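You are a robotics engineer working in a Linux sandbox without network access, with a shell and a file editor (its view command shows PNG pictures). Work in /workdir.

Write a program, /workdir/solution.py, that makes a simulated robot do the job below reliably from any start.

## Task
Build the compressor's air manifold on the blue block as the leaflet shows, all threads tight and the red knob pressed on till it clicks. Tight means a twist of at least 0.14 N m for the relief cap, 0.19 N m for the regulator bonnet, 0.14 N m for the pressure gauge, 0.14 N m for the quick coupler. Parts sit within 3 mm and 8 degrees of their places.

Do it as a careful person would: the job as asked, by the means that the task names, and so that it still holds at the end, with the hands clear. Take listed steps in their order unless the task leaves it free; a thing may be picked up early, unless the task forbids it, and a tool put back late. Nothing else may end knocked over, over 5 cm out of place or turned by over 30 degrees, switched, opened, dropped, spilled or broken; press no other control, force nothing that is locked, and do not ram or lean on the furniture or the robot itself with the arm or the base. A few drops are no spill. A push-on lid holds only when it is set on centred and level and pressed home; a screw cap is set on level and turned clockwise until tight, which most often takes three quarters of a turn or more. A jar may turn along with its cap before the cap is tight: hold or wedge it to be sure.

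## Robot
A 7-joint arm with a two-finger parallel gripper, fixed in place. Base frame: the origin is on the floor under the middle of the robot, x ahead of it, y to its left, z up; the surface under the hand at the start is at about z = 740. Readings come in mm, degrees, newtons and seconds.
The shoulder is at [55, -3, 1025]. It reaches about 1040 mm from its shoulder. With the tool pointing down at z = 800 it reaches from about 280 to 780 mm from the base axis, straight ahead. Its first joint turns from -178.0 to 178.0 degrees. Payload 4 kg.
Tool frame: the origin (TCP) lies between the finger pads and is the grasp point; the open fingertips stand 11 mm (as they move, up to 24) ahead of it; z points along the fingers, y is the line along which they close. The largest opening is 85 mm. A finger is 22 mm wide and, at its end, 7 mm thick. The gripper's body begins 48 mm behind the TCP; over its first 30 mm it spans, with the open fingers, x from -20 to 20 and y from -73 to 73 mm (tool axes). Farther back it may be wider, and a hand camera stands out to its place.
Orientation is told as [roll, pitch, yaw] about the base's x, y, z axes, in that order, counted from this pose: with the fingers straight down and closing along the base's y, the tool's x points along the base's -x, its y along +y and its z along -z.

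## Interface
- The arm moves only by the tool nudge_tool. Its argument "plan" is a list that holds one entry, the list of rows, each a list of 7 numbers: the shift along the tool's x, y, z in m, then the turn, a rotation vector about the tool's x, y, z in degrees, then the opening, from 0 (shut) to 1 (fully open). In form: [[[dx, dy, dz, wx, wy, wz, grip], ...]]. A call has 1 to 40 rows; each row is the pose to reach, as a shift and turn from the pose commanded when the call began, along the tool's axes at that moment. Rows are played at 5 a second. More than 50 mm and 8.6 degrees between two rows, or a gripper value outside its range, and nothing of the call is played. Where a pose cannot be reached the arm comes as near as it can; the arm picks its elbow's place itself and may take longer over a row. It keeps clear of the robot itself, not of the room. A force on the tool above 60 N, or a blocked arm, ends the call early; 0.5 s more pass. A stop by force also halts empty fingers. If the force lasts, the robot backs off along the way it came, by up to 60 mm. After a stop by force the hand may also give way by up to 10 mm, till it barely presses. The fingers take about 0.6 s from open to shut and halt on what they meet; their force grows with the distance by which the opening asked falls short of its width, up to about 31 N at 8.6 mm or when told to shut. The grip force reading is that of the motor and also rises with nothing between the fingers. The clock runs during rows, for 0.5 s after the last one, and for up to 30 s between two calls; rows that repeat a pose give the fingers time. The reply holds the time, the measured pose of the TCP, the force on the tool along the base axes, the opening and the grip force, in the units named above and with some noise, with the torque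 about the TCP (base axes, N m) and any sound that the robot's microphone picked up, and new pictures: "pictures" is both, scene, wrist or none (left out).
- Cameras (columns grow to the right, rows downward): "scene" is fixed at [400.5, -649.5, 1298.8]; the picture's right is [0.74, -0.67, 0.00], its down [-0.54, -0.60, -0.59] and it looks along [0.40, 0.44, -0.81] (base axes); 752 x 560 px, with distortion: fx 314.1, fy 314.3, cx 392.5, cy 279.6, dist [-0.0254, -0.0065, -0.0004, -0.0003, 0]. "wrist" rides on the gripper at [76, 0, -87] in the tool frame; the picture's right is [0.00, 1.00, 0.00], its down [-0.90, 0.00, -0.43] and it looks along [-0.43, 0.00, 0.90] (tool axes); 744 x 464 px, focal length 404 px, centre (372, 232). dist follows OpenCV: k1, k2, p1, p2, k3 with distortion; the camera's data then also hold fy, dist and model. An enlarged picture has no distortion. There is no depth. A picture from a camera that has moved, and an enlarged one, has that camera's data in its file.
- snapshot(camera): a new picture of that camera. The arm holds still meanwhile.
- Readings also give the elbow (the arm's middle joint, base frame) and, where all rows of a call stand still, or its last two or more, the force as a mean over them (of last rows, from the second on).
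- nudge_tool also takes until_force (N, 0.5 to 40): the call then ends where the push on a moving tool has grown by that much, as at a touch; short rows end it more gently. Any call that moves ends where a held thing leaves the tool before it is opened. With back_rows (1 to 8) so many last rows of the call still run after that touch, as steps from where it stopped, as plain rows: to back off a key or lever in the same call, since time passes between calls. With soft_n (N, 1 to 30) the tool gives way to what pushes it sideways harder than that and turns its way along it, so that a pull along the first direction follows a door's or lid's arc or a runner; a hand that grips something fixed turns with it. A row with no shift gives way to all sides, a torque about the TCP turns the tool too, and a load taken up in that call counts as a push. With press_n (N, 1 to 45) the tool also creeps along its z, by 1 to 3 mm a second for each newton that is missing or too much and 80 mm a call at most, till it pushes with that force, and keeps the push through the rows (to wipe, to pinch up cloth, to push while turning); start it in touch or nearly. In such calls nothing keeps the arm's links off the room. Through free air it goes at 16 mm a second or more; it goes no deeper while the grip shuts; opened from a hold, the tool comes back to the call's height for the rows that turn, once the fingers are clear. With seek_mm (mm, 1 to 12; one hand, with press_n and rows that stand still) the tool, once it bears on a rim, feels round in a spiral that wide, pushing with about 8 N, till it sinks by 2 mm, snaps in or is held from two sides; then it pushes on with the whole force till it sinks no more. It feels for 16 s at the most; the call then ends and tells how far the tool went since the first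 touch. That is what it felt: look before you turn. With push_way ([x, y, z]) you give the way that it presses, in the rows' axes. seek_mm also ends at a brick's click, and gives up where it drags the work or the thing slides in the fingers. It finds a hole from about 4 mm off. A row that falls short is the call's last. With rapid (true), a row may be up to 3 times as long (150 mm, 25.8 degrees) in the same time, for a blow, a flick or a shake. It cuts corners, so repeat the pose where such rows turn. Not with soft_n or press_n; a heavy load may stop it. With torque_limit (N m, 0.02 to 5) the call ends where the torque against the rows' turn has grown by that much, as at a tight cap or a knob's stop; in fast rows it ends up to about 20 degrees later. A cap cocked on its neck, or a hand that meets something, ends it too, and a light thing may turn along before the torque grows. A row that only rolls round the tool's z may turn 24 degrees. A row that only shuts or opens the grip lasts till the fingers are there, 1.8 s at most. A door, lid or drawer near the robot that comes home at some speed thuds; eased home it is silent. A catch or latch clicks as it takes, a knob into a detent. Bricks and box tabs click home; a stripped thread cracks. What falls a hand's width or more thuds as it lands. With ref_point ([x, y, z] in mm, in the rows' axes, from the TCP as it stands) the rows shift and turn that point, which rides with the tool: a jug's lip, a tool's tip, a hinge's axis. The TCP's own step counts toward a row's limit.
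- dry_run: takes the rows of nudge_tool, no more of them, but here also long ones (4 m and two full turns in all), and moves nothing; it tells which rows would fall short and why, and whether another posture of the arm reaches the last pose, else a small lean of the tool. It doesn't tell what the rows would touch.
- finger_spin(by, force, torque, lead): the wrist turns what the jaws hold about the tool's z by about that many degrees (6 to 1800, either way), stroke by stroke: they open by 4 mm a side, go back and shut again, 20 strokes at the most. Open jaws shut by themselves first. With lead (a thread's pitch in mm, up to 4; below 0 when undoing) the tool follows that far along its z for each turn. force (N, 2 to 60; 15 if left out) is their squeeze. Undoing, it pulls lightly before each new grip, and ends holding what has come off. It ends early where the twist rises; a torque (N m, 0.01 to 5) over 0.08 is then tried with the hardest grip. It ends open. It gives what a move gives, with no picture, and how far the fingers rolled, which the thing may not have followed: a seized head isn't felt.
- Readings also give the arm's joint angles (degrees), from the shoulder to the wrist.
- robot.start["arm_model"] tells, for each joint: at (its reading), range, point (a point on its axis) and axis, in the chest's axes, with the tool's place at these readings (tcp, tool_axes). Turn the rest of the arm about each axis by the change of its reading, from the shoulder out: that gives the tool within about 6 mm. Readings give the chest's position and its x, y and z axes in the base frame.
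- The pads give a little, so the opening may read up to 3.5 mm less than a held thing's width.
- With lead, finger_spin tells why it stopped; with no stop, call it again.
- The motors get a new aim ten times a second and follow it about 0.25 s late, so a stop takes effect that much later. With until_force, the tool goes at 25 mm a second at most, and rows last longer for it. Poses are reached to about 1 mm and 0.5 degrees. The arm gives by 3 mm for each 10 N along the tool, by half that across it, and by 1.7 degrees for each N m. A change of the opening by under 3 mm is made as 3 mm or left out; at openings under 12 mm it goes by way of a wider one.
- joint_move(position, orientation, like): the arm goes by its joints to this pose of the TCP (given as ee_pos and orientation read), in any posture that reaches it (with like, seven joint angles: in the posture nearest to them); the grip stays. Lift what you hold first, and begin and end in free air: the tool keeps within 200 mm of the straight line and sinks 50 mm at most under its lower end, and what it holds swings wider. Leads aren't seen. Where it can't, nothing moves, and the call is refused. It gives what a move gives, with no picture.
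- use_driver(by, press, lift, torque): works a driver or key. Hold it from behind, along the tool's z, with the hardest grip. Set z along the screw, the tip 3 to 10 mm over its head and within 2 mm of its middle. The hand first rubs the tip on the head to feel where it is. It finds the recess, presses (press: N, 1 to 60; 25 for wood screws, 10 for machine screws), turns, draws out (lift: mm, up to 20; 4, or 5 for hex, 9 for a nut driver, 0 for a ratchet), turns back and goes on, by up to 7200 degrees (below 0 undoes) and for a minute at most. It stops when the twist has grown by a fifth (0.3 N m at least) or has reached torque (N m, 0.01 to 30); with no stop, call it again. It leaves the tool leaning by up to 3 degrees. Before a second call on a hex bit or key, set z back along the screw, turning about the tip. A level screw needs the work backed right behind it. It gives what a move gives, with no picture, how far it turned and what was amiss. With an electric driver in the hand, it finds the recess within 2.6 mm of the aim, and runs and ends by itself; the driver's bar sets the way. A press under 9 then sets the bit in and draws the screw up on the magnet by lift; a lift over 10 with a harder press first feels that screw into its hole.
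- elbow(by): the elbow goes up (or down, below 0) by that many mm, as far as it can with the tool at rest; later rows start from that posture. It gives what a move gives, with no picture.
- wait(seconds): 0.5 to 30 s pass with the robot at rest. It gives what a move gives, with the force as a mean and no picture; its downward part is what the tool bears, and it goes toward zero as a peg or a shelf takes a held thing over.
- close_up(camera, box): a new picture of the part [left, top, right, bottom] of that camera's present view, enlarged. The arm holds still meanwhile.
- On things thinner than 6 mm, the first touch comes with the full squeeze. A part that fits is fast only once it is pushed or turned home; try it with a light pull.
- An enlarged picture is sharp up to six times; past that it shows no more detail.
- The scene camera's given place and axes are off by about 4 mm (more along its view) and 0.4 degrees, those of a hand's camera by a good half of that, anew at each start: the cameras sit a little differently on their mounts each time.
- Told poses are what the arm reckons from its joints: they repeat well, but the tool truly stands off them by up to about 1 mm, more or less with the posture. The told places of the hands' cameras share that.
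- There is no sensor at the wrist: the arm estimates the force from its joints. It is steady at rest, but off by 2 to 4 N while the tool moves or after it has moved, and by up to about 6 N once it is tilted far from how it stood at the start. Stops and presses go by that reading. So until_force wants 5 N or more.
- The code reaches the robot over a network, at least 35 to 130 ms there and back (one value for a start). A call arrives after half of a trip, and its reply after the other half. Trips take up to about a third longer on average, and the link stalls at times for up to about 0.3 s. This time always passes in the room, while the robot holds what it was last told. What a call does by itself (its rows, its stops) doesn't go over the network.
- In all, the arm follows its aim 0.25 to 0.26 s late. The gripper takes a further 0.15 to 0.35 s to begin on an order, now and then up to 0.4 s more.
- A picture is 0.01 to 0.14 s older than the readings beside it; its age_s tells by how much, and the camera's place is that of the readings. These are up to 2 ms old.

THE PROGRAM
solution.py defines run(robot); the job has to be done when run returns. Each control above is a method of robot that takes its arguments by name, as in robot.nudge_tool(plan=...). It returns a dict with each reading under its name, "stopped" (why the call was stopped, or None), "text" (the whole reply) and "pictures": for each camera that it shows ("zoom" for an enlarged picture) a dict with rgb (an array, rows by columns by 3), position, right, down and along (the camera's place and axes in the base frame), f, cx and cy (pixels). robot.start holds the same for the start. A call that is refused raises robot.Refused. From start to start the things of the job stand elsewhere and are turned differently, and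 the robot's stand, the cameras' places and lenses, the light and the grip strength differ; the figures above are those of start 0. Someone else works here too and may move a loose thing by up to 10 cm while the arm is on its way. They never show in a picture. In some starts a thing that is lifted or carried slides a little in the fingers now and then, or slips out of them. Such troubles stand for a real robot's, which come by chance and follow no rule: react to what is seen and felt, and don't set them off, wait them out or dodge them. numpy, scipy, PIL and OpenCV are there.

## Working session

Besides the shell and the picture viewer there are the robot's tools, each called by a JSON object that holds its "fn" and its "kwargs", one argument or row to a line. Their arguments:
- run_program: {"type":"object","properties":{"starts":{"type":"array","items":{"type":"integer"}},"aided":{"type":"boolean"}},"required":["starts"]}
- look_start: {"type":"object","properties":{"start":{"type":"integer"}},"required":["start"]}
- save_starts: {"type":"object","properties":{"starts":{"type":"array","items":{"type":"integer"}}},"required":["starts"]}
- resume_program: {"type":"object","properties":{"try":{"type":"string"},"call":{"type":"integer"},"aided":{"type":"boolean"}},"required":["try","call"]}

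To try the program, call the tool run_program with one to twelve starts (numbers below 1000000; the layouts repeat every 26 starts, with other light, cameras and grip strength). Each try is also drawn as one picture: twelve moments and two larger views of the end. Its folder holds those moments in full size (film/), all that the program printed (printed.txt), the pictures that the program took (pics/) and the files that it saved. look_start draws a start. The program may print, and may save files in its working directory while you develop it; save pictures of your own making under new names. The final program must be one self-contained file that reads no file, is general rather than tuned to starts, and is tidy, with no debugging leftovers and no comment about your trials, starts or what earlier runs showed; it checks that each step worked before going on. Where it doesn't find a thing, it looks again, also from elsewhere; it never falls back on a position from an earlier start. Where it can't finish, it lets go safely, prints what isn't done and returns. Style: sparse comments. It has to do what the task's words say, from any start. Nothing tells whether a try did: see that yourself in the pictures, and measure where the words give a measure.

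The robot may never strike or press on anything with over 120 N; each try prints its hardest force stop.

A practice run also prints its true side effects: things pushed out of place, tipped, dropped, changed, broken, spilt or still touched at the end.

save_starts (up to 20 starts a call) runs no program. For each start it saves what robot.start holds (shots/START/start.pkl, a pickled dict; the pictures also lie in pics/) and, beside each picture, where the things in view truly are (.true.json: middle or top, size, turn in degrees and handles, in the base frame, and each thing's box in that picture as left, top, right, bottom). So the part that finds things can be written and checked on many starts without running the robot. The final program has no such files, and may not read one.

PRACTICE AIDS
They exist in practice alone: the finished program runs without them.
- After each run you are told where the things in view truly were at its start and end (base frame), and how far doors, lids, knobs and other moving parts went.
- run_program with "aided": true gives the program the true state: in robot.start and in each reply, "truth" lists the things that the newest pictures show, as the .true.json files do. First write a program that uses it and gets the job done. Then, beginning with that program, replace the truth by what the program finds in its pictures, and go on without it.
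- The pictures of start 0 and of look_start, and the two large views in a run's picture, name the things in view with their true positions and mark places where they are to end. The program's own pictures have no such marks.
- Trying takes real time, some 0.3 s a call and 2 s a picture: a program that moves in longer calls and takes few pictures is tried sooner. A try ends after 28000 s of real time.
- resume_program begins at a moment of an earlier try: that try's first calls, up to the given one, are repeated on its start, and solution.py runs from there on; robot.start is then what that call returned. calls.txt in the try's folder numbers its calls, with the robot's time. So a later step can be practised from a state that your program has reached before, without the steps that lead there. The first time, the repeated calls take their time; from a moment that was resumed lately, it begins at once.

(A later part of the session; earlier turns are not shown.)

View /workdir/pics/a.png

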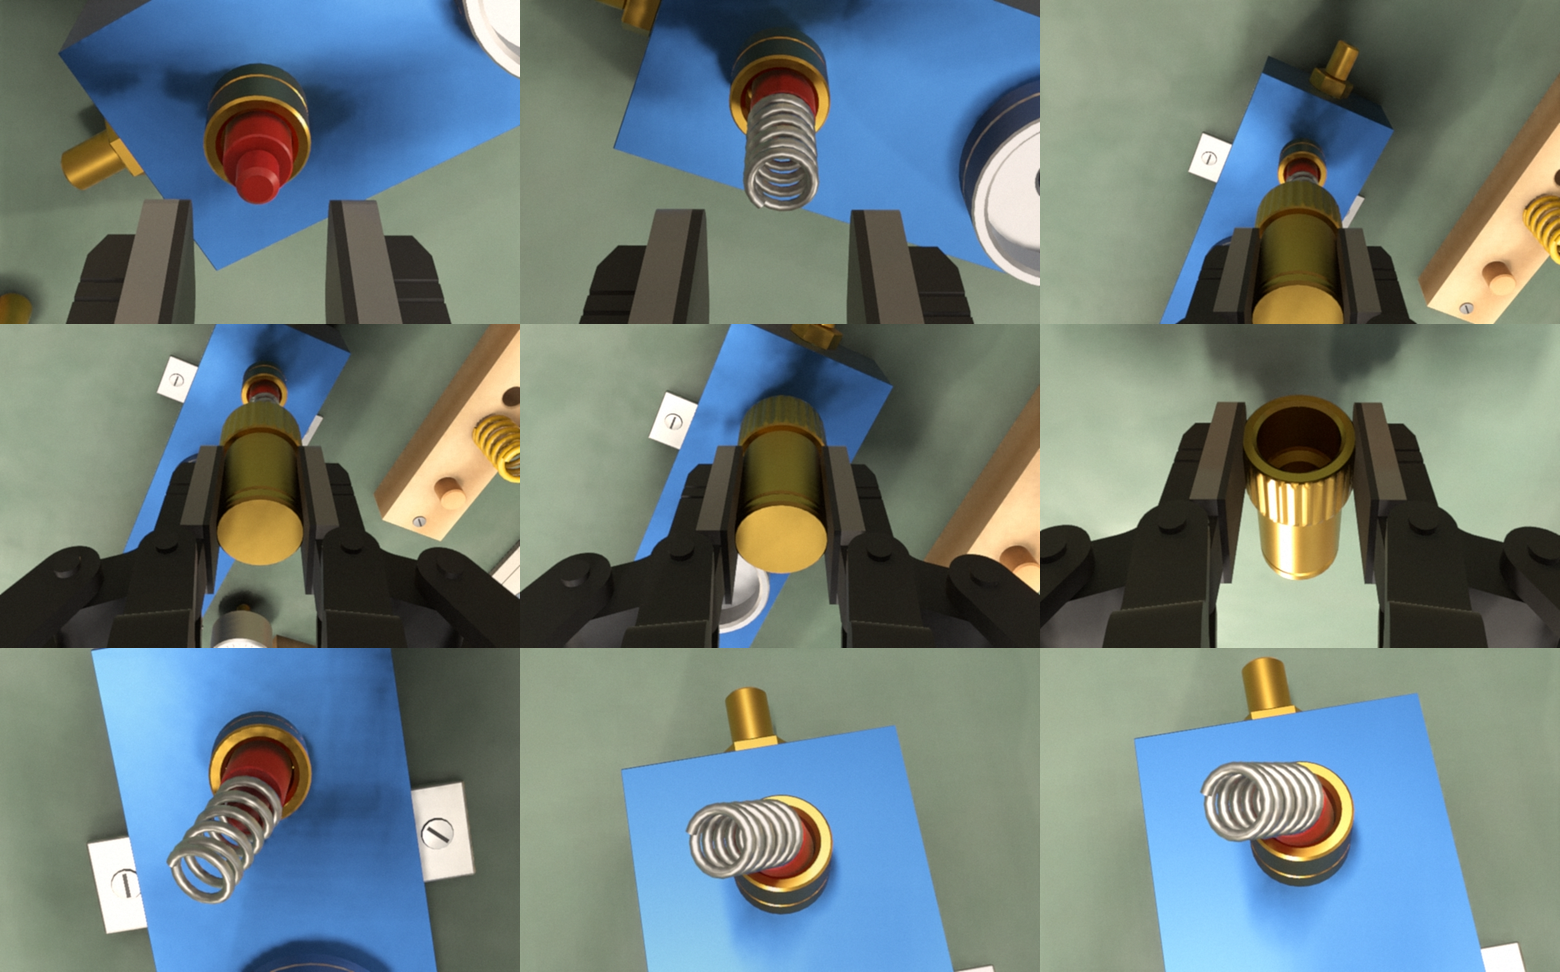

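```bash
cd /workdir && cat dev/lib.py dev/trace.py build.sh; cat src/30_arm.py
```

```text
import glob,sys
sys.path.insert(0,'/workdir/dev')
for _f in sorted(glob.glob('/workdir/src/[0-9]*.py')): exec(compile(open(_f).read(),_f,'exec'))
from data import *
BY={k.name:k for k in KINDS}
def mkview(d,mount): return View(pic(d),mount,d.get('gap'))
def overlay(v,parts,crop=None,col=(0,255,255),size=None,extra=None):
    im=v.rgb.copy()
    for p in parts:
        for u in v.project(p.edges(v.at)[0]): cv2.circle(im,tuple(int(round(x*8)) for x in u),8,col,-1,cv2.LINE_AA,3)
    if extra is not None:
        for u in v.project(extra): cv2.circle(im,tuple(int(round(x*8)) for x in u),8,(255,0,255),-1,cv2.LINE_AA,3)
    if crop:
        c=v.project(parts[0].middle); h=crop*v.scale(parts[0].middle); size=size or 300
        k=size/2/h
        im=cv2.warpAffine(im,np.array([[k,0,size/2-k*c[0]],[0,k,size/2-k*c[1]]]),(size,size),flags=cv2.INTER_AREA)
    return im
PAL=np.array([(40,90,40),(255,200,0),(255,0,0),(0,0,0),(255,255,255),(150,150,170),(0,255,255),(150,90,40),(0,80,255),(90,0,110)],np.uint8)
def kept(run):
    out=[]
    with open(f'/workdir/runs/{run}/keep.pkl','rb') as f:
        while True:
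            try: out.append(pickle.load(f))
            except EOFError: return out
def P_(t): return Part(BY[t[0]],t[1],t[2])
def restore(run,k):
    """Fitter with the state of a kept entry (no robot)."""
    S=k['state']; F=[x for x in kept(run) if x['tag']=='survey'][0]['state']
    w=Fitter.__new__(Fitter); a=w.arm=Arm.__new__(Arm)
    for n in ('at','frame','aim','aim_frame','gap','opening','mount','joints','shoulder','lens'): setattr(a,n,S[n])
    b=w.bench=Bench.__new__(Bench); b.shade=S['shade']; b.set_block(Block(*S['block']))
    b.loose=[P_(p) for p in S['loose']]; b.fitted=[P_(p) for p in S['fitted']]; b.leaflet=None if S['leaflet'] is None else Solid(S['leaflet'])
    b.field=None if F['field'] is None else F['field'].astype(float)
    w.held=S['held'] and P_(S['held']); w.mistakes=[]; w.last_seen={}; a.failed=[]; w.dice=np.random.default_rng(0)
    return w

import pickle, time, traceback
_T=dict(f=None,n=0,robot=None,truth={},call=0)
def log(*a):
    if _T['f'] is None: _T['f']=open('log.txt','w')
    with np.printoptions(precision=2,suppress=True,linewidth=200):
        print('%6.1f #%d'%(_T.get('t',0),_T['call']),*[round(float(x),2) if isinstance(x,(float,np.floating)) else x for x in a],file=_T['f'],flush=True)
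def pack(v,**k):
    return dict(png=cv2.imencode('.jpg',v.rgb,[1,95,cv2.IMWRITE_JPEG_SAMPLING_FACTOR,cv2.IMWRITE_JPEG_SAMPLING_FACTOR_444])[1].tobytes(),position=v.told_at,right=v.told_axes[:,0],down=v.told_axes[:,1],along=v.told_axes[:,2],f=v.f,cx=v.cx,cy=v.cy,gap=getattr(v,'gap',None),**k)
def pp(p): return None if p is None else (p.kind.name,p.middle,p.axis)
def state(w,field=False):
    a,b=w.arm,w.bench
    d=dict(at=a.at,frame=a.frame,aim=a.aim,aim_frame=a.aim_frame,gap=a.gap,opening=a.opening,mount=a.mount,joints=a.joints,shoulder=a.shoulder,lens=a.lens,held=pp(w.held))
    if b: d.update(block=(b.block.centre,b.block.yaw),shade=b.shade,loose=[pp(p) for p in b.loose],fitted=[pp(p) for p in b.fitted],leaflet=None if b.leaflet is None else b.leaflet.corners)
    if b and field: d.update(field=None if b.field is None else b.field.astype(np.float16))
    return d
def keep(tag,w,field=False,**k):
    with open('keep.pkl','ab') as f: pickle.dump(dict(tag=tag,t=_T.get('t',0),call=_T['call'],state=state(w,field),truth=_T['truth'],**k),f)
class Spy:
    def __init__(self,robot): self._r=robot; self.start=robot.start; self.Refused=robot.Refused; self.calls=0
    def __getattr__(self,n):
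        f=getattr(self._r,n)
        def g(**k):
            r=f(**k); self.calls+=1; _T['t']=r.get('t',_T.get('t',0)); _T['call']=self.calls; _T['reply']=r
            if r.get('truth') is not None: _T['truth']=r['truth']
            lines=[l for l in r['text'].split('\n') if any(w in l for w in ('sound','short','heard','click','thud'))]
            st=r.get('stopped') or ''
            if lines or (st and 'as much as was asked' not in st and 'torque grew' not in st): log('   !',n,st[:110],' / '.join(lines)[:160])
            return r
        return g
def true_of(part):
    c=[t for t in _T['truth'] if t['name']==part.kind.name]
    if not c: return ''
    t=min(c,key=lambda t:norm(t['centre']-part.middle))
    return 'tb %s tilt %s/%.0f'%((np.array(t['centre'])-part.middle).round(1),t['tilt'],part.tilt)
_vinit=View.__init__
def vinit(self,picture,mount=np.zeros(6),gap=None): _vinit(self,picture,mount,gap); self.gap=gap
View.__init__=vinit
def wrap_method(cls,name,after):
    f=getattr(cls,name)
    def g(self,*a,**k):
        r=f(self,*a,**k); after(self,r,*a,**k); return r
    setattr(cls,name,g)
def _inspect(self,r,part):
    log('inspect',part.kind.name,*(('LOST',) if r is None else (true_of(r),'moved',(r.middle-part.middle).round(1))))
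wrap_method(Watcher,'inspect',_inspect)
wrap_method(Watcher,'search',lambda self,r,kind:log('SEARCH',kind.name,[k.name for k in self.missing()]))
_recognise=recognise
def recognise(part,bench,views):
    r=_recognise(part,bench,views); log('  recognise',part.kind.name,r[1],r[2]); keep('recognise',_T['w'],views=[pack(v) for v in views],part=pp(part),found=pp(r[0])); return r
_stock=Watcher.take_stock
def stock(self,views,sure=None):
    before=list(self.bench.loose); _stock(self,views,sure)
    gone=[p for p in before if not any(p is q for q in self.bench.loose)]; new=[p for p in self.bench.loose if not any(p is q for q in before)]
    if gone or new or self.missing():
        log('  STOCK gone',[p.kind.name for p in gone],'new',[(p.kind.name,true_of(p)) for p in new],'missing',[k.name for k in self.missing()]); keep('stock',self,views=[pack(v) for v in views],before=[pp(p) for p in before])
Watcher.take_stock=stock
def _pick(self,r,part,g):
    log('pick',part.kind.name,'cost',g.cost,'lean',round(angle_between(g.frame[:,2],-Z)),'slant',round(angle_between(g.held.axis,-Z)),'w',g.width,'gap',self.arm.gap,'grip',_T['reply']['grasp_force'],'J',self.arm.joints.round())
wrap_method(Handler,'pick',_pick)
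_map=Bench.map_others
def map_others(self,things):
    _map(self,things)
    if len(things)>1: keep('survey',_T['w'],True,views=[pack(v) for v in self.views])
    else: log('REMAP',things[0].kind.name)
Bench.map_others=map_others
wrap_method(Watcher,'survey',lambda self,r:log('survey',self.bench.block.centre,self.bench.block.yaw,self.arm.mount,len(self.bench.loose),'leaflet',self.bench.leaflet is not None))
def note(self,tag,**k):
    arm=self.arm
    if tag=='hover':
        log('  hover share',k['share'],'agree',k['agree'],k['seen'].middle-k['part'].middle,true_of(k['seen'])); keep(tag,self,view=pack(k['view']),part=pp(k['part']),seen=pp(k['seen']))
    elif tag=='held':
        p=k['part']; log('  held','SLID' if norm(k['seen'].middle-p.middle)>1.5 or angle_between(k['seen'].axis,p.axis)>1 else '',k['shift'],'tip',angle_between(k['tipped'].axis,p.axis),np.array(k['scores']),true_of(p),'gap',arm.gap)
        keep(tag,self,view=pack(k['view']),part=pp(p),steady=pp(k['seen']))
    elif tag=='step': log('=====',k['step'].kind.name)
    elif tag=='sight':
        log('  sight',k['block'].centre-self.bench.block.centre,k['agree']); keep(tag,self,view=pack(k['view']),block=k['block'].centre)
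    elif tag=='insert':
        _T['yaw0']=next((t['yaw'] for t in _T['truth'] if t['name']==k['step'].kind.name and norm((t['centre']-k['at'])[:2])<8),0)
        log('insert',k['step'].kind.name,'shift',k['shift'][:2],'off',arm.at-k['at'],'foot',self.carried().foot[2]-k['step'].block.centre[2]-k['step'].seat,np.array(_T['reply'].get('mean force',_T['reply'].get('contact_force')))); keep(tag,self,at=k['at'])
    elif tag=='stroke': log('  stroke',round(k['step'].turned),arm.at-arm.aim,arm.twist,'STOP' if k['stopped'] else '')
    elif tag=='twist': 
        s=[x for x in self.steps if not x.done][0]
        if _T['truth']: self.robot.snapshot(camera='wrist')
        c=[t for t in _T['truth'] if t['name']==s.kind.name and norm((t['centre']-s.block.port(s.port))[:2])<8]
        log('  twists',s.kind.name.split()[-1],'count',round(s.turned-360*s.turns),'p70',np.percentile(k['twists'][:20],70),'short',[wrap(t['yaw']-_T.get('yaw0',0)) for t in c],k['twists'])
    elif tag=='press': log('press',arm.at-k['top'],np.array(_T['reply'].get('mean force',_T['reply'].get('contact_force'))),arm.clicked)
    elif tag=='on_port':
        s=k['step']; log('on_port',s.kind.name,np.array([(f.foot[2]-s.block.centre[2]-s.home,a,c) for (f,a),c in zip(k['fits'],k['scores'])]).ravel(),[(t['foot_top_z'],t['tilt']) for t in _T['truth'] if t['name']==s.kind.name and norm((t['centre']-s.block.port(s.port))[:2])<20])
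        keep(tag,self,view=pack(k['view']),step=(s.kind.name,s.port,s.home),block=s.block.centre)
    elif tag=='trouble': log('TROUBLE',k['trouble']); keep(tag,self)
    else: log(tag,k)
Handler.note=note
_finit=Fitter.__init__
def finit(self,robot): _finit(self,robot); _T['w']=self
Fitter.__init__=finit
_run=run
def run(robot):
    t0=time.process_time()
    try: _run(Spy(robot))
    except Exception: log('CRASH',traceback.format_exc()[-700:]); keep('crash',_T['w']); print('CRASH')
    log('end cpu',time.process_time()-t0)
#!/bin/bash
# ./build.sh -> final (dev hooks stripped); ./build.sh dev/trace.py [...] -> with hooks and extras
cd /workdir
if [ -n "$1" ]; then cat src/*.py "$@" > solution.py
else cat src/*.py | python3 -c "
import sys,re
s=sys.stdin.read()
s=s.replace('    def note(self, *a, **k):\n        pass\n\n','')
s=re.sub(r'(?m)^ *self\.note\(.*\n','',s)
s=re.sub(r'\n+(# -----)',r'\n\n\n\1',s)
s=re.sub(r'\n{4,}','\n\n\n',s)
sys.stdout.write(s.rstrip()+'\n')" > solution.py; fi
python3 -m py_compile solution.py && wc -l solution.py
# ---------------------------------------------------------------- the arm

def split_lean(frame):
    """A tool frame as its lean from straight down (a rotation vector) and its yaw."""
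    axis = np.cross(-Z, frame[:, 2])
    lean = unit(axis) * angle_between(-Z, frame[:, 2])
    return lean, float(yaw_of((rotation(-lean) @ frame @ TOOL_DOWN)[:, 0]))


def between(start, end, step, turn=8.4):
    """Poses in even steps after the start, up to the end."""
    shift, spin = end[0] - start[0], rotation_vector(start[1].T @ end[1])
    count = int(max(1, np.ceil(norm(shift) / step), np.ceil(norm(spin) / turn)))
    return [(start[0] + shift * k / count, start[1] @ rotation(spin * k / count)) for k in range(1, count + 1)]


class Arm:
    def __init__(self, robot):
        self.robot = robot
        self.clicked, self.failed = False, []
        self.read(robot.start)
        self.sync()
        self.opening = min(self.gap, 85.0)
        self.mount = np.zeros(6)
        points = np.array(robot.start['arm_model']['point'])
        self.shoulder = robot.start['chest position'] + np.append(points[0, :2], points[1, 2])

    def read(self, reply):
        self.at = np.array(reply['ee_pos'], float)
        self.frame = Rotation.from_euler('xyz', reply['orientation'], degrees=True).as_matrix() @ TOOL_DOWN
        self.gap = reply['finger_gap']
        self.joints = np.array(reply['joint angles'], float)
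        self.twist = reply['ft_torque'][2]
        heard = ' '.join(line for line in reply['text'].split('\n') if line.startswith('heard'))
        self.clicked |= 'snap' in heard or 'click' in heard
        return reply

    @property
    def flipped(self):
        """Whether the wrist is bent the wrong way, which leaves it little range."""
        return self.joints[5] < 0

    def sync(self):
        """Counts further rows from the measured pose."""
        self.aim, self.aim_frame = self.at.copy(), self.frame.copy()

    def rows(self, poses, openings):
        rows, last = [], np.zeros(3)
        for (at, frame), opening in zip(poses, openings):
            turn = rotation_vector(self.aim_frame.T @ frame)
            last = min(turn, turn - 360 * unit(turn), key=lambda turn: norm(turn - last))
            rows.append([float(v) for v in (*((at - self.aim) @ self.aim_frame / 1000), *last, np.clip(opening / 85, 0, 1))])
        return rows

    def play(self, poses, openings=None, **options):
        """Runs the poses as rows; gives the reason if the call was stopped."""
        openings = openings or [self.opening] * len(poses)
        reply = self.read(self.robot.nudge_tool(plan=[self.rows(poses, openings)], **options))
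        self.aim, self.aim_frame, self.opening = poses[-1][0].copy(), poses[-1][1], openings[-1]
        if reply['stopped']:
            self.sync()
        return reply['stopped']

    def off(self, at, frame):
        return max(norm(at - self.at), 2 * norm(rotation_vector(self.frame.T @ frame)))

    def follow(self, poses, step=48.0, **options):
        starts = [(self.aim, self.aim_frame)] + poses
        poses = [pose for start, end in zip(starts, poses) for pose in between(start, end, step)]
        for k in range(0, len(poses), 20):
            stopped = self.play(poses[k:k + 20], **options)
            if stopped:
                return stopped

    def move(self, at, frame=None, step=45.0, rest=0, **options):
        return self.follow([(at, self.aim_frame if frame is None else frame)] * (1 + rest), step, **options)

    def settle(self, at, frame):
        """Takes out what the arm stands off the pose."""
        for _ in range(3):
            if norm(at - self.at) < 0.25 and norm(rotation_vector(self.frame.T @ frame)) < 0.25:
                break
            self.sync()
            self.move(at, frame, rest=1)

    def roll(self, angle):
        """Poses that turn the tool clockwise about its own axis, and a last one at rest."""
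        count = int(max(1, np.ceil(abs(angle) / 22)))
        return [(self.aim, self.aim_frame @ rotation(Z * angle * min(1, k / count))) for k in range(1, count + 2)]

    def grip(self, opening):
        self.play([(self.aim, self.aim_frame)] * 2, [opening] * 2)

    def posture(self, at, frame):
        """With the elbow up: the wrist's distance from the shoulder, and the last three joints."""
        tool = frame[..., 2]
        wrist = at - WRIST * tool - self.shoulder
        stretch, way = norm(wrist)[..., None], unit(wrist)
        side = unit(np.cross(Z, way))
        along = (UPPER_ARM ** 2 - FOREARM ** 2 + stretch ** 2) / (2 * stretch)
        forearm = wrist - way * along - np.cross(way, side) * np.sqrt(over(UPPER_ARM ** 2, along ** 2))
        hinge = unit(np.cross(forearm, tool))
        roll = np.degrees(np.arctan2(dot(hinge, frame[..., 0]), -dot(hinge, frame[..., 1])))
        return stretch[..., 0], angle_between(side, hinge), angle_between(forearm, tool), roll

    def ceiling(self, at, frame):
        """The greatest height that the tool reaches over these places."""
        wrist = at - WRIST * frame[..., 2] - self.shoulder
        return at[..., 2] - wrist[..., 2] + np.sqrt(over(726 ** 2, norm(wrist[..., :2]) ** 2))

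    def strain(self, at, frame):
        """How awkward the poses are for the arm; from 10 on they are out of reach."""
        stretch, twist, bend, roll = self.posture(at, frame)
        terms = (over(stretch, 660) / 66, over(340, stretch) / 65, over(twist, 60) / 55,
                 over(bend, 96) / 16, over(40, bend) / 24, over(abs(roll), 60) / 100)
        return sum(np.where(term < 1, term ** 2, 10 * term) for term in terms)

    def swing(self, start, end, roll):
        """Poses from start to end that turn the way the last joint's range allows; roll is that joint at the start."""
        (lean0, yaw0), (lean1, yaw1) = split_lean(start[1]), split_lean(end[1])
        bearings = yaw_of(np.array([start[0], end[0]]) - self.shoulder)
        turn = self.posture(*end)[3] - roll + wrap(bearings[1] - bearings[0])
        turn += wrap(yaw1 - yaw0 - turn)
        count = int(max(1, np.ceil(norm(end[0] - start[0]) / 45), np.ceil((abs(turn) + norm(lean1 - lean0)) / 8.3)))
        return [(start[0] + (end[0] - start[0]) * k, rotation(lean0 + (lean1 - lean0) * k) @ tool_frame(yaw0 + turn * k))
                for k in np.arange(1, count + 1) / count]

    def look(self, target=None, half=None):
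        """The hand camera's picture, or the part of it that shows half mm round the target."""
        if target is None:
            picture = self.robot.snapshot(camera='wrist')['pictures']['wrist']
            self.lens = picture['f'], picture['cx'], picture['cy'], picture['rgb'].shape[1::-1]
            return View(picture, self.mount, self.gap)
        f, cx, cy, size = self.lens
        along = unit(CAMERA_ALONG)
        local = np.array([Y, np.cross(along, Y), along]) @ ((target - self.at) @ self.frame - CAMERA_AT) - self.mount[:3]
        size = np.array(size, float)
        box = size * np.clip(2 * half * f / local[2] / size[1], 1 / 6, 1)
        corner = np.clip(local[:2] / local[2] * f + [cx, cy] - box / 2, 0, size - box)
        reply = self.robot.close_up(camera='wrist', box=[int(round(v)) for v in (*corner, *(corner + box))])
        return View(reply['pictures']['zoom'], self.mount, self.gap)


def camera_pose(target, distance, frame):
    """The tool's pose that puts the target in the middle of the hand camera's picture."""
    return target - frame @ (unit(CAMERA_ALONG) * distance + CAMERA_AT), frame
```

```bash
cd /workdir && cat > solution.py <<'E'
def run(robot):
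    r=robot.snapshot(camera='wrist')
    print(r['ee_pos'], r['orientation'], r['contact_force'], r['finger_gap'])
    for rr in (r, robot.snapshot(camera='scene')):
        for t in rr['truth']:
            if any(n in t['name'] for n in ('poppet','small','cap')): print({k:v for k,v in t.items() if k not in ('box','size')})
E
```

```text
(no output)
```

{"fn": "resume_program", "kwargs": {
  "try": "033_start126",
  "call": 92,
  "aided": true
}}

```text
start 126: the program crashed; ended at 154 s after 1 calls; force stops 0; side effects: none; picture: runs/034_start126/film.png
truly, at the start (base frame, mm): relief poppet middle [679.0, 134.0, 753.0], turned -167.0 degrees; small spring middle [739.0, 49.0, 776.0], turned -180.0 degrees; valve pin middle [571.0, 39.0, 755.0], turned 26.0 degrees; regulator piston middle [562.0, 113.0, 756.0], turned 102.0 degrees; large spring middle [726.0, -41.0, 780.0], turned -171.0 degrees; relief cap middle [840.0, 112.0, 753.0], turned -54.0 degrees; regulator bonnet middle [528.0, -479.0, 763.0], turned -131.0 degrees; regulator knob middle [737.0, -205.0, 752.0], turned -177.0 degrees; pressure gauge middle [671.0, -244.0, 760.0], turned 65.0 degrees; quick coupler middle [548.0, -327.0, 752.0], turned -146.0 degrees; quick coupler middle [559.0, -554.0, 752.0], turned 153.0 degrees
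truly, at the end (base frame, mm): relief poppet middle [605.0, -59.0, 795.0], turned -168.0 degrees; small spring middle [605.0, -58.0, 812.0], turned 163.0 degrees; valve pin middle [571.0, 39.0, 755.0], turned 26.0 degrees; regulator piston middle [562.0, 113.0, 756.0], turned 102.0 degrees; large spring middle [726.0, -41.0, 780.0], turned -171.0 degrees; relief cap middle [840.0, 112.0, 753.0], turned -54.0 degrees; regulator bonnet middle [528.0, -479.0, 763.0], turned -131.0 degrees; regulator knob middle [737.0, -205.0, 752.0], turned -177.0 degrees; pressure gauge middle [671.0, -244.0, 760.0], turned 65.0 degrees; quick coupler middle [548.0, -327.0, 752.0], turned -146.0 degrees; quick coupler middle [559.0, -554.0, 752.0], turned 153.0 degrees; manifold leaflet middle [908.0, -148.0, 873.0], turned -90.0 degrees
Traceback (most recent call last):
  File "solution.py", line 3, in run
    print(r['ee_pos'], r['orientation'], r['contact_force'], r['finger_gap'])
          ~^^^^^^^^^^
KeyError: 'ee_pos'
```

{"fn": "resume_program", "kwargs": {
  "try": "033_start126",
  "call": 173,
  "aided": true
}}

```text
start 126: the program crashed; ended at 274 s after 1 calls; force stops 0; side effects: am relief cap is still touched; picture: runs/035_start126/film.png
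truly, at the start (base frame, mm): relief poppet middle [679.0, 134.0, 753.0], turned -167.0 degrees; small spring middle [739.0, 49.0, 776.0], turned -180.0 degrees; valve pin middle [571.0, 39.0, 755.0], turned 26.0 degrees; regulator piston middle [562.0, 113.0, 756.0], turned 102.0 degrees; large spring middle [726.0, -41.0, 780.0], turned -171.0 degrees; relief cap middle [840.0, 112.0, 753.0], turned -54.0 degrees; regulator bonnet middle [528.0, -479.0, 763.0], turned -131.0 degrees; regulator knob middle [737.0, -205.0, 752.0], turned -177.0 degrees; pressure gauge middle [671.0, -244.0, 760.0], turned 65.0 degrees; quick coupler middle [548.0, -327.0, 752.0], turned -146.0 degrees; quick coupler middle [559.0, -554.0, 752.0], turned 153.0 degrees
truly, at the end (base frame, mm): relief poppet middle [605.0, -59.0, 795.0], turned -168.0 degrees; small spring middle [605.0, -58.0, 812.0], turned 163.0 degrees; valve pin middle [571.0, 39.0, 755.0], turned 26.0 degrees; regulator piston middle [562.0, 113.0, 756.0], turned 102.0 degrees; large spring middle [726.0, -41.0, 780.0], turned -171.0 degrees; relief cap middle [607.0, -64.0, 863.0], turned -109.0 degrees; regulator bonnet middle [528.0, -479.0, 763.0], turned -131.0 degrees; regulator knob middle [737.0, -205.0, 752.0], turned -177.0 degrees; pressure gauge middle [671.0, -244.0, 760.0], turned 65.0 degrees; quick coupler middle [548.0, -327.0, 752.0], turned -146.0 degrees; quick coupler middle [559.0, -554.0, 752.0], turned 153.0 degrees; manifold leaflet middle [908.0, -148.0, 873.0], turned -90.0 degrees
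Traceback (most recent call last):
  File "solution.py", line 3, in run
    print(r['ee_pos'], r['orientation'], r['contact_force'], r['finger_gap'])
          ~^^^^^^^^^^
KeyError: 'ee_pos'
```

{"fn": "resume_program", "kwargs": {
  "try": "033_start126",
  "call": 175,
  "aided": true
}}

```text
start 126: the program crashed; ended at 280 s after 1 calls; force stops 0; side effects: am relief cap is still touched; picture: runs/036_start126/film.png
truly, at the start (base frame, mm): relief poppet middle [679.0, 134.0, 753.0], turned -167.0 degrees; small spring middle [739.0, 49.0, 776.0], turned -180.0 degrees; valve pin middle [571.0, 39.0, 755.0], turned 26.0 degrees; regulator piston middle [562.0, 113.0, 756.0], turned 102.0 degrees; large spring middle [726.0, -41.0, 780.0], turned -171.0 degrees; relief cap middle [840.0, 112.0, 753.0], turned -54.0 degrees; regulator bonnet middle [528.0, -479.0, 763.0], turned -131.0 degrees; regulator knob middle [737.0, -205.0, 752.0], turned -177.0 degrees; pressure gauge middle [671.0, -244.0, 760.0], turned 65.0 degrees; quick coupler middle [548.0, -327.0, 752.0], turned -146.0 degrees; quick coupler middle [559.0, -554.0, 752.0], turned 153.0 degrees
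truly, at the end (base frame, mm): relief poppet middle [605.0, -59.0, 795.0], turned -168.0 degrees; valve pin middle [571.0, 39.0, 755.0], turned 26.0 degrees; regulator piston middle [562.0, 113.0, 756.0], turned 102.0 degrees; large spring middle [726.0, -41.0, 780.0], turned -171.0 degrees; relief cap middle [608.0, -64.0, 829.0], turned -109.0 degrees; regulator bonnet middle [528.0, -479.0, 763.0], turned -131.0 degrees; regulator knob middle [737.0, -205.0, 752.0], turned -177.0 degrees; pressure gauge middle [671.0, -244.0, 760.0], turned 65.0 degrees; quick coupler middle [548.0, -327.0, 752.0], turned -146.0 degrees; quick coupler middle [559.0, -554.0, 752.0], turned 153.0 degrees; manifold leaflet middle [908.0, -148.0, 873.0], turned -90.0 degrees
Traceback (most recent call last):
  File "solution.py", line 3, in run
    print(r['ee_pos'], r['orientation'], r['contact_force'], r['finger_gap'])
          ~^^^^^^^^^^
KeyError: 'ee_pos'
```

```bash
cd /workdir && cat > solution.py <<'E'
def run(robot):
    r=robot.start
    print(r.get('ee_pos'), r.get('orientation'), r.get('contact_force'), r.get('finger_gap'))
    for t in robot.snapshot(camera='wrist')['truth']:
        if any(n in t['name'] for n in ('poppet','small','cap')): print({k:v for k,v in t.items() if k not in ('box','size')})
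E
for n in 182 197 198 210 220; do cat runs/033_start126/pics/${n}_zoom.json; echo; done; sed -n '/^def fit_block/,/^def /p;/^class Block/,/^def /p' src/10_view.py
```

```text
{"position": [453.1, -230.3, 907.5], "right": [-1.0, -0.0067, -0.0037], "down": [-0.0076, 0.9039, 0.4278], "along": [0.0004, 0.4278, -0.9039], "f": 969.5, "cx": 376.8, "cy": 163.6, "age_s": 0.043}
{"position": [572.6, 10.8, 959.1], "right": [0.9149, 0.4036, -0.0021], "down": [0.3641, -0.8229, 0.4363], "along": [0.1744, -0.3999, -0.8998], "f": 657.7, "cx": 375.3, "cy": 255.6, "age_s": 0.056}
{"position": [572.6, 10.8, 959.0], "right": [0.9149, 0.4036, -0.0021], "down": [0.3641, -0.8229, 0.4363], "along": [0.1743, -0.3999, -0.8998], "f": 620.7, "cx": 378.1, "cy": 107.5, "age_s": 0.043}
{"position": [579.2, -3.5, 929.1], "right": [0.9139, 0.4058, 0.0017], "down": [0.3824, -0.8626, 0.3311], "along": [0.1358, -0.3021, -0.9435], "f": 662.0, "cx": 380.2, "cy": 103.4, "age_s": 0.042}
{"position": [582.2, -3.7, 933.7], "right": [0.9169, 0.3992, -0.0096], "down": [0.3805, -0.8663, 0.3235], "along": [0.1208, -0.3002, -0.9462], "f": 669.4, "cx": 382.8, "cy": 104.4, "age_s": 0.055}
class Block:
    """Middle of the top face, and the heading from the couplers' end to the relief valve's."""

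    def __init__(self, centre, yaw):
        self.centre, self.yaw = np.array(centre, float), yaw

    @property
    def axes(self):
        return rotation(Z * self.yaw)

    @property
    def table(self):
        return self.centre[2] - BLOCK_HEIGHT

    def place(self, local):
        return self.centre + np.asarray(local, float) @ self.axes.T

    def local(self, points):
        return (points - self.centre) @ self.axes

    def port(self, name):
        return self.place(X * PORTS[name][0])

    def edges(self):
        pieces = [circle(np.array([along, 0, height]), radius) for along, height, radius in PORTS.values()]
        for side in (-1, 1):
            for run, across, k in ((X, Y, 0), (Y, X, 1)):
                steps = span(2 - BLOCK_HALF[k], BLOCK_HALF[k] - 2, 2.0)[:, None]
                pieces.append((steps * run + side * BLOCK_HALF[1 - k] * across, np.tile(run, (len(steps), 1))))
        points, tangents = (np.vstack(p) for p in zip(*pieces))
        return self.place(points), tangents @ self.axes.T


def blue_mask(rgb):
def fit_block(block, views, mount, reaches, slack=(30, 30, 3, 10), mount_slack=(1e-3, 1e-3), hidden=None):
    """Fits the block, and the camera's mount with it, to the edges; gives the share of edges that agree."""
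    block, mount = Block(block.centre, block.yaw), np.array(mount, float)
    prior = np.diag(1 / np.concatenate([slack, np.repeat(mount_slack, 3)]) ** 2)
    moved = np.zeros(10)
    for reach in reaches:
        points, tangents = block.edges()
        rows = []
        for view in views:
            view.set_mount(mount)
            offset, strength, gradient = view.find_edges(points, tangents, reach)
            turn = np.radians(np.cross(points - block.centre, gradient)[:, 2])
            swing = np.radians(np.cross(points - view.at, gradient))
            weight = strength / (strength + 6) * min(1.0, view.scale(block.centre) / 3)
            seen = view.lookup(view.project(points))[2]
            if hidden is not None:
                seen &= ~hidden(view.at, points)
            rows.append(np.column_stack([gradient, turn, -gradient @ view.axes, -swing @ view.axes, offset, weight])[seen])
        rows = np.vstack(rows)
        step = robust_solve(rows[:, :10], rows[:, 10], rows[:, 11], reach, prior, -moved)
        moved += step
        block.centre += step[:3]
        block.yaw += step[3]
        mount += step[4:]
    for view in views:
        view.set_mount(mount)
    agree = (abs(rows[:, 10] - rows[:, :10] @ step) < 0.5) & (rows[:, 11] > 0.1)
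    return block, mount, agree.mean() if len(rows) > 60 else 0.0
```

{"fn": "resume_program", "kwargs": {
  "try": "033_start126",
  "call": 173,
  "aided": true
}}

```text
start 126: the program ran to its end; ended at 274 s after 1 calls; force stops 0; side effects: am relief cap is still touched; picture: runs/037_start126/film.png
truly, at the start (base frame, mm): relief poppet middle [679.0, 134.0, 753.0], turned -167.0 degrees; small spring middle [739.0, 49.0, 776.0], turned -180.0 degrees; valve pin middle [571.0, 39.0, 755.0], turned 26.0 degrees; regulator piston middle [562.0, 113.0, 756.0], turned 102.0 degrees; large spring middle [726.0, -41.0, 780.0], turned -171.0 degrees; relief cap middle [840.0, 112.0, 753.0], turned -54.0 degrees; regulator bonnet middle [528.0, -479.0, 763.0], turned -131.0 degrees; regulator knob middle [737.0, -205.0, 752.0], turned -177.0 degrees; pressure gauge middle [671.0, -244.0, 760.0], turned 65.0 degrees; quick coupler middle [548.0, -327.0, 752.0], turned -146.0 degrees; quick coupler middle [559.0, -554.0, 752.0], turned 153.0 degrees
truly, at the end (base frame, mm): relief poppet middle [605.0, -59.0, 795.0], turned -168.0 degrees; small spring middle [605.0, -58.0, 812.0], turned 163.0 degrees; valve pin middle [571.0, 39.0, 755.0], turned 26.0 degrees; regulator piston middle [562.0, 113.0, 756.0], turned 102.0 degrees; large spring middle [726.0, -41.0, 780.0], turned -171.0 degrees; relief cap middle [607.0, -64.0, 863.0], turned -109.0 degrees; regulator bonnet middle [528.0, -479.0, 763.0], turned -131.0 degrees; regulator knob middle [737.0, -205.0, 752.0], turned -177.0 degrees; pressure gauge middle [671.0, -244.0, 760.0], turned 65.0 degrees; quick coupler middle [548.0, -327.0, 752.0], turned -146.0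 degrees; quick coupler middle [559.0, -554.0, 752.0], turned 153.0 degrees; manifold leaflet middle [908.0, -148.0, 873.0], turned -90.0 degrees
[606.9, -63.2, 867.3] [-0.1, 6.4, -66.4] [1.4, 0.0, -0.8] 27.1
{'name': 'relief poppet', 'centre': [605.0, -59.0, 795.0], 'yaw': -168.0, 'tilt': 0, 'foot_top_z': [782.0, 808.0]}
{'name': 'small spring', 'centre': [605.0, -58.0, 812.0], 'yaw': 163.0, 'tilt': 0, 'foot_top_z': [800.0, 824.0]}
{'name': 'relief cap', 'centre': [607.0, -64.0, 863.0], 'yaw': -109.0, 'tilt': 7, 'foot_top_z': [835.0, 890.0]}
```

```bash
cd /workdir && ./build.sh >/dev/null; ls runs | grep -v start126 | sed 's/_start.*//' | uniq -c | tail -22 | tr '\n' ' '; echo; grep -h "held SLID" runs/0{2,3}*/log.txt | wc -l; grep -h "  held" runs/0{2,3}*/log.txt | wc -l;  grep "held SLID" runs/0{2,3}*/log.txt | cut -c6-230 | sed 's/log.txt//' | awk '{$2="";print}' | head -70
```

```text
     12 010       4 011       3 012       1 013       1 014       1 015       1 016       6 017       1 018      12 019      12 020      12 022      12 023      12 025      12 026      12 027       1 028       1 029       1 030      12 031      12 032      11 033 
110
1321
020_start26/:  #73 held SLID [0.59 0.52 2.69] tip 0.61 [1.11 1.08] tb [-0.4 0.2 -1.4] tilt 0/0 gap 12.2
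020_start28/:  #167 held SLID [-0.01 -0.17 4.1 ] tip 1.62 [1.48 1.6 ] tb [ 0.4 1.3 -3.6] tilt 0/0 gap 26.9
020_start28/:  #404 held SLID [ 2.62 -0.84 0.67] tip 1.23 [1.21 1.22] tb [-0.6 2.4 0.1] tilt 0/0 gap 51.3
020_start28/:  #435 held SLID [ 0.01 -0.43 7.55] tip 2.2 [1.16 1.13] tb [ 0.2 0.4 -7.7] tilt 1/0 gap 31.5
020_start30/:  #74 held SLID [ 2.1 -0.5 2.32] tip 0.21 [1.42 1.39] tb [-0.4 1.4 -3.2] tilt 2/0 gap 12.0
020_start30/:  #143 held SLID [ 0.17 -0.42 3.32] tip 1.03 [1.18 1.22] tb [-0.5 0.9 -1.9] tilt 90/90 gap 25.2
020_start31/:  #172 held SLID [-0.01 -0.08 -2.96] tip 3.51 [1.43 1.6 ] tb [-0.1 -0.7 -0.7] tilt 0/0 gap 27.5
020_start31/:  #367 held SLID [ 2.58 -0.99 -1.12] tip 0.77 [1.25 1.34] tb [-0.2 -0.7 1.6] tilt 2/0 gap 51.5
020_start32/:  #48 held SLID [-0.22 -0.26 5.13] tip 0.06 [1.4 1.38] tb [ 0.3 1. -2.5] tilt 1/0 gap 12.5
020_start32/:  #422 held SLID [ 3.31 -0.37 -0.34] tip 1.15 [1.18 1.23] tb [-1.1 3.6 -1.2] tilt 0/0 gap 52.0
022_start30/:  #74 held SLID [ 1.08 -0.52 2.79] tip 0.13 [1.35 1.35] tb [ 0.5 0.2 -2.8] tilt 1/0 gap 12.0
022_start30/:  #191 held SLID [ 2.71 -0.28 1.78] tip 1.54 [1.56 1.58] tb [ 0.5 1.2 -1.5] tilt 1/0 gap 22.9
022_start30/:  #385 held SLID [ 2.59 -0.63 -1.27] tip 0.43 [1.32 1.4 ] tb [ 0.6 2.2 -0.3] tilt 1/0 gap 52.0
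022_start30/:  #546 held SLID [-0.02 -0.19 5.04] tip 1.07 [1.05 1.22] tb [ 0.3 -0.5 -1.5] tilt 90/90 gap 41.1
022_start30/:  #573 held SLID [ 2.14 -0.81 2.98] tip 2.64 [1.59 1.66] tb [ 0.5 1.9 -3.6] tilt 1/0 gap 41.1
022_start33/:  #159 held SLID [ 2.67 -0.44 -0.35] tip 0.66 [1.24 1.19] tb [ 0.4 1.4 -0.4] tilt 1/0 gap 22.8
022_start33/:  #190 held SLID [-0.01 0.09 5.01] tip 0.09 [1.66 1.65] tb [-0.4 -1.1 -4.6] tilt 1/0 gap 26.8
022_start33/:  #373 held SLID [ 3.39 -0.53 -0.41] tip 0.43 [1.25 1.24] tb [-0. 1.4 -0.4] tilt 1/0 gap 52.0
022_start33/:1082.3  held SLID [ 2.62 -0.14 1.78] tip 1.18 [1.27 1.19] tb [ 0.1 1.4 -1.6] tilt 1/0 gap 24.0
022_start33/:1321.1  held SLID [-0.57 -0.04 0.16] tip 7.97 [0.48 0.86] tb [-0.3 1.9 -2.7] tilt 0/0 gap 24.0
022_start36/:  #389 held SLID [ 3.05 -0.94 -1.53] tip 0.4 [1.36 1.37] tb [ 0.7 2.4 -1.2] tilt 0/0 gap 51.2
022_start37/:  #442 held SLID [-0.02 1.03 2.72] tip 1.41 [1.38 1.51] tb [ 1.4 -0.6 -5.1] tilt 1/0 gap 31.6
022_start52/:  #305 held SLID [-0.57 0.62 5.94] tip 10.34 [1.36 1.59] tb [ 0.1 0.1 -2.6] tilt 0/0 gap 16.8
022_start53/:  #308 held SLID [0. 0.67 2.86] tip 2.78 [1.01 1.37] tb [-0.8 -0.4 -4.3] tilt 1/0 gap 21.1
022_start54/:  #111 held SLID [ 0. -0.07 3.1 ] tip 9.96 [0.86 1.05] tb [-0.2 0.9 -2. ] tilt 0/0 gap 11.9
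022_start57/:1223.4  held SLID [-0.01 0.06 -2.96] tip 2.98 [1.06 0.84] tb [-0.2 -1.9 -1.4] tilt 90/90 gap 24.4
022_start58/:  #107 held SLID [-0. 0.03 2.84] tip 10.02 [0.85 0.85] tb [ 0.2 -0.7 -0.8] tilt 1/0 gap 12.7
023_start14/:  #82 held SLID [-0.01 -0.27 3.09] tip 9.78 [1.03 0.98] gap 12.7
023_start16/:  #267 held SLID [-0.02 -0.29 4.33] tip 0.26 [1.56 1.55] gap 16.8
023_start16/:  #519 held SLID [-0.62 -0.53 4.24] tip 1.25 [1.44 1.51] gap 41.6
023_start17/:  #137 held SLID [ 2.68 -0.15 1.69] tip 0.12 [1.72 1.74] gap 22.7
023_start17/:  #360 held SLID [2.79 0.51 0.55] tip 0.12 [1.35 1.36] gap 51.5
023_start40/:  #82 held SLID [-0.6 -0.25 10.15] tip 9.85 [0.88 1.07] gap 12.8
023_start41/:  #313 held SLID [ 0.01 -0.6 2.67] tip 0.23 [0.88 0.87] gap 35.2
023_start41/:1142.6  held SLID [2.7 0.36 1.47] tip 1.08 [1.38 1.35] gap 24.3
023_start42/:  #460 held SLID [ 3.3 -0.22 -0.95] tip 1.05 [1.42 1.41] gap 52.1
023_start43/:  #140 held SLID [2.64 0.39 1.62] tip 0.31 [1.7 1.64] gap 22.7
023_start43/:1248.5  held SLID [ 2.68 -0.22 1.62] tip 1.29 [1.37 1.35] gap 24.5
025_start19/:  #522 held SLID [-0.92 -0.4 3.84] tip 3.81 [1.37 1.59] gap 41.4
025_start20/:  #536 held SLID [0. 0.04 0.38] tip 10.19 [1.17 1.65] gap 16.8
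025_start20/:  #591 held SLID [0.02 0.1 4.59] tip 0.92 [1.6 1.63] gap 16.8
025_start20/:  #655 held SLID [ 0. -0.33 0.27] tip 9.96 [1.21 1.63] gap 21.2
025_start20/:1315.2  held SLID [ 0. -0.21 5.39] tip 3.94 [1.24 1.54] gap 41.2
025_start21/:  #266 held SLID [-0. -0.5 2.19] tip 9.61 [1.01 1.42] gap 16.7
025_start22/:  #277 held SLID [ 0.28 -0.7 -0.36] tip 10.32 [0.7 1.1] gap 16.9
025_start45/:1130.2  held SLID [-0.02 0.03 -3.86] tip 1.34 [0.84 0.79] gap 24.0
025_start45/:1348.2  held SLID [-0.02 -0.01 -3.21] tip 1.35 [0.87 0.82] gap 24.8
025_start47/:  #297 held SLID [0. 0.01 3.8 ] tip 9.26 [0.92 1.24] gap 20.7
025_start54/:1276.3  held SLID [ 0. -0.2 3.33] tip 0.58 [1.11 1.17] gap 24.1
025_start65/:  #171 held SLID [-0.01 -0.23 3.19] tip 0.71 [1.54 1.62] gap 27.6
025_start65/:  #334 held SLID [ 0.35 -0.36 4.7 ] tip 3.65 [1.32 1.47] gap 52.0
025_start65/:  #567 held SLID [ 0.01 -0.61 2.59] tip 0.49 [1.11 1.1 ] gap 24.7
025_start70/:  #399 held SLID [ 3.26 0.42 -0.44] tip 0.28 [1.33 1.32] gap 51.6
025_start96/:  #407 held SLID [ 2.35 -0. -0.13] tip 4.69 [0.54 0.86] gap 51.1
026_start4/:  #246 held SLID [ 0. -0.14 0.25] tip 10.99 [1.23 1.68] tb [-2.4 -2.5 -1.5] tilt 0/0 gap 12.0
026_start4/:  #302 held SLID [2.19 0.26 0.15] tip 1.22 [1.48 1.57] tb [-0.8 2.1 -0.9] tilt 1/1 gap 22.8
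026_start4/:  #384 held SLID [ 1.82 0.59 -0.46] tip 0.18 [1.67 1.59] tb [-0.4 2.2 -0.3] tilt 1/0 gap 23.2
026_start4/:  #542 held SLID [ 0.69 0.93 -0.54] tip 10.22 [0.76 1.13] tb [-0. 2.7 0.7] tilt 11/0 gap 16.8
026_start4/:1194.8  held SLID [ 2.32 0.68 -0.31] tip 0.45 [1.31 1.27] tb [-1. 2.2 0.8] tilt 0/0 gap 51.6
026_start4/:1505.1  held SLID [2.23 1.09 1.27] tip 10.03 [1.64 1.66] tb [ 0.3 1.6 -1.9] tilt 4/0 gap 42.0
026_start4/:1830.9  held SLID [ 2.11 0.39 -0.68] tip 0.25 [1.33 1.26] tb [1.1 1.3 0.2] tilt 3/0 gap 24.4
026_start45/:  #175 held SLID [ 1.92 -0.13 -0.59] tip 0.61 [1.4 1.41] tb [-0.4 -1.3 -1.1] tilt 0/0 gap 23.6
026_start45/:  #207 held SLID [-1.86 0.44 -0.47] tip 1.06 [1.68 1.74] tb [ 1.4 -1.2 -1.3] tilt 0/0 gap 27.6
026_start45/:1329.9  held SLID [-1.76 0.39 -0.76] tip 0.2 [1.09 1.08] tb [ 0.8 -1. -1. ] tilt 1/0 gap 24.0
026_start5/:  #205 held SLID [ 1.86 -0.06 -0.29] tip 1.69 [1.71 1.75] tb [-1.1 1.4 -2.3] tilt 0/0 gap 27.7
026_start5/:  #431 held SLID [ 1.99 1.19 -0.77] tip 0.57 [1.36 1.38] tb [-1.8 -2.4 -0.1] tilt 0/0 gap 51.7
026_start5/:  #463 held SLID [ 1.91 -0.2 -0.14] tip 0.69 [1.58 1.55] tb [-0.4 0.8 -1.9] tilt 1/0 gap 31.9
026_start7/:  #548 held SLID [ 1.12 -1.07 -2.07] tip 0.58 [1.26 1.23] tb [-0.6 0.4 1.9] tilt 1/0 gap 51.2
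026_start7/:  #611 held SLID [ 1.8 -0.94 4.91] tip 0.34 [1.34 1.34] tb [-0.5 0.5 -4.8] tilt 1/0 gap 31.4
026_start7/:1577.5  held SLID [-0.01 0.01 0.56] tip 11.24 [0.45 0.86] tb [-4.5 0.7 -1.4] tilt 13/0 gap 41.6
```

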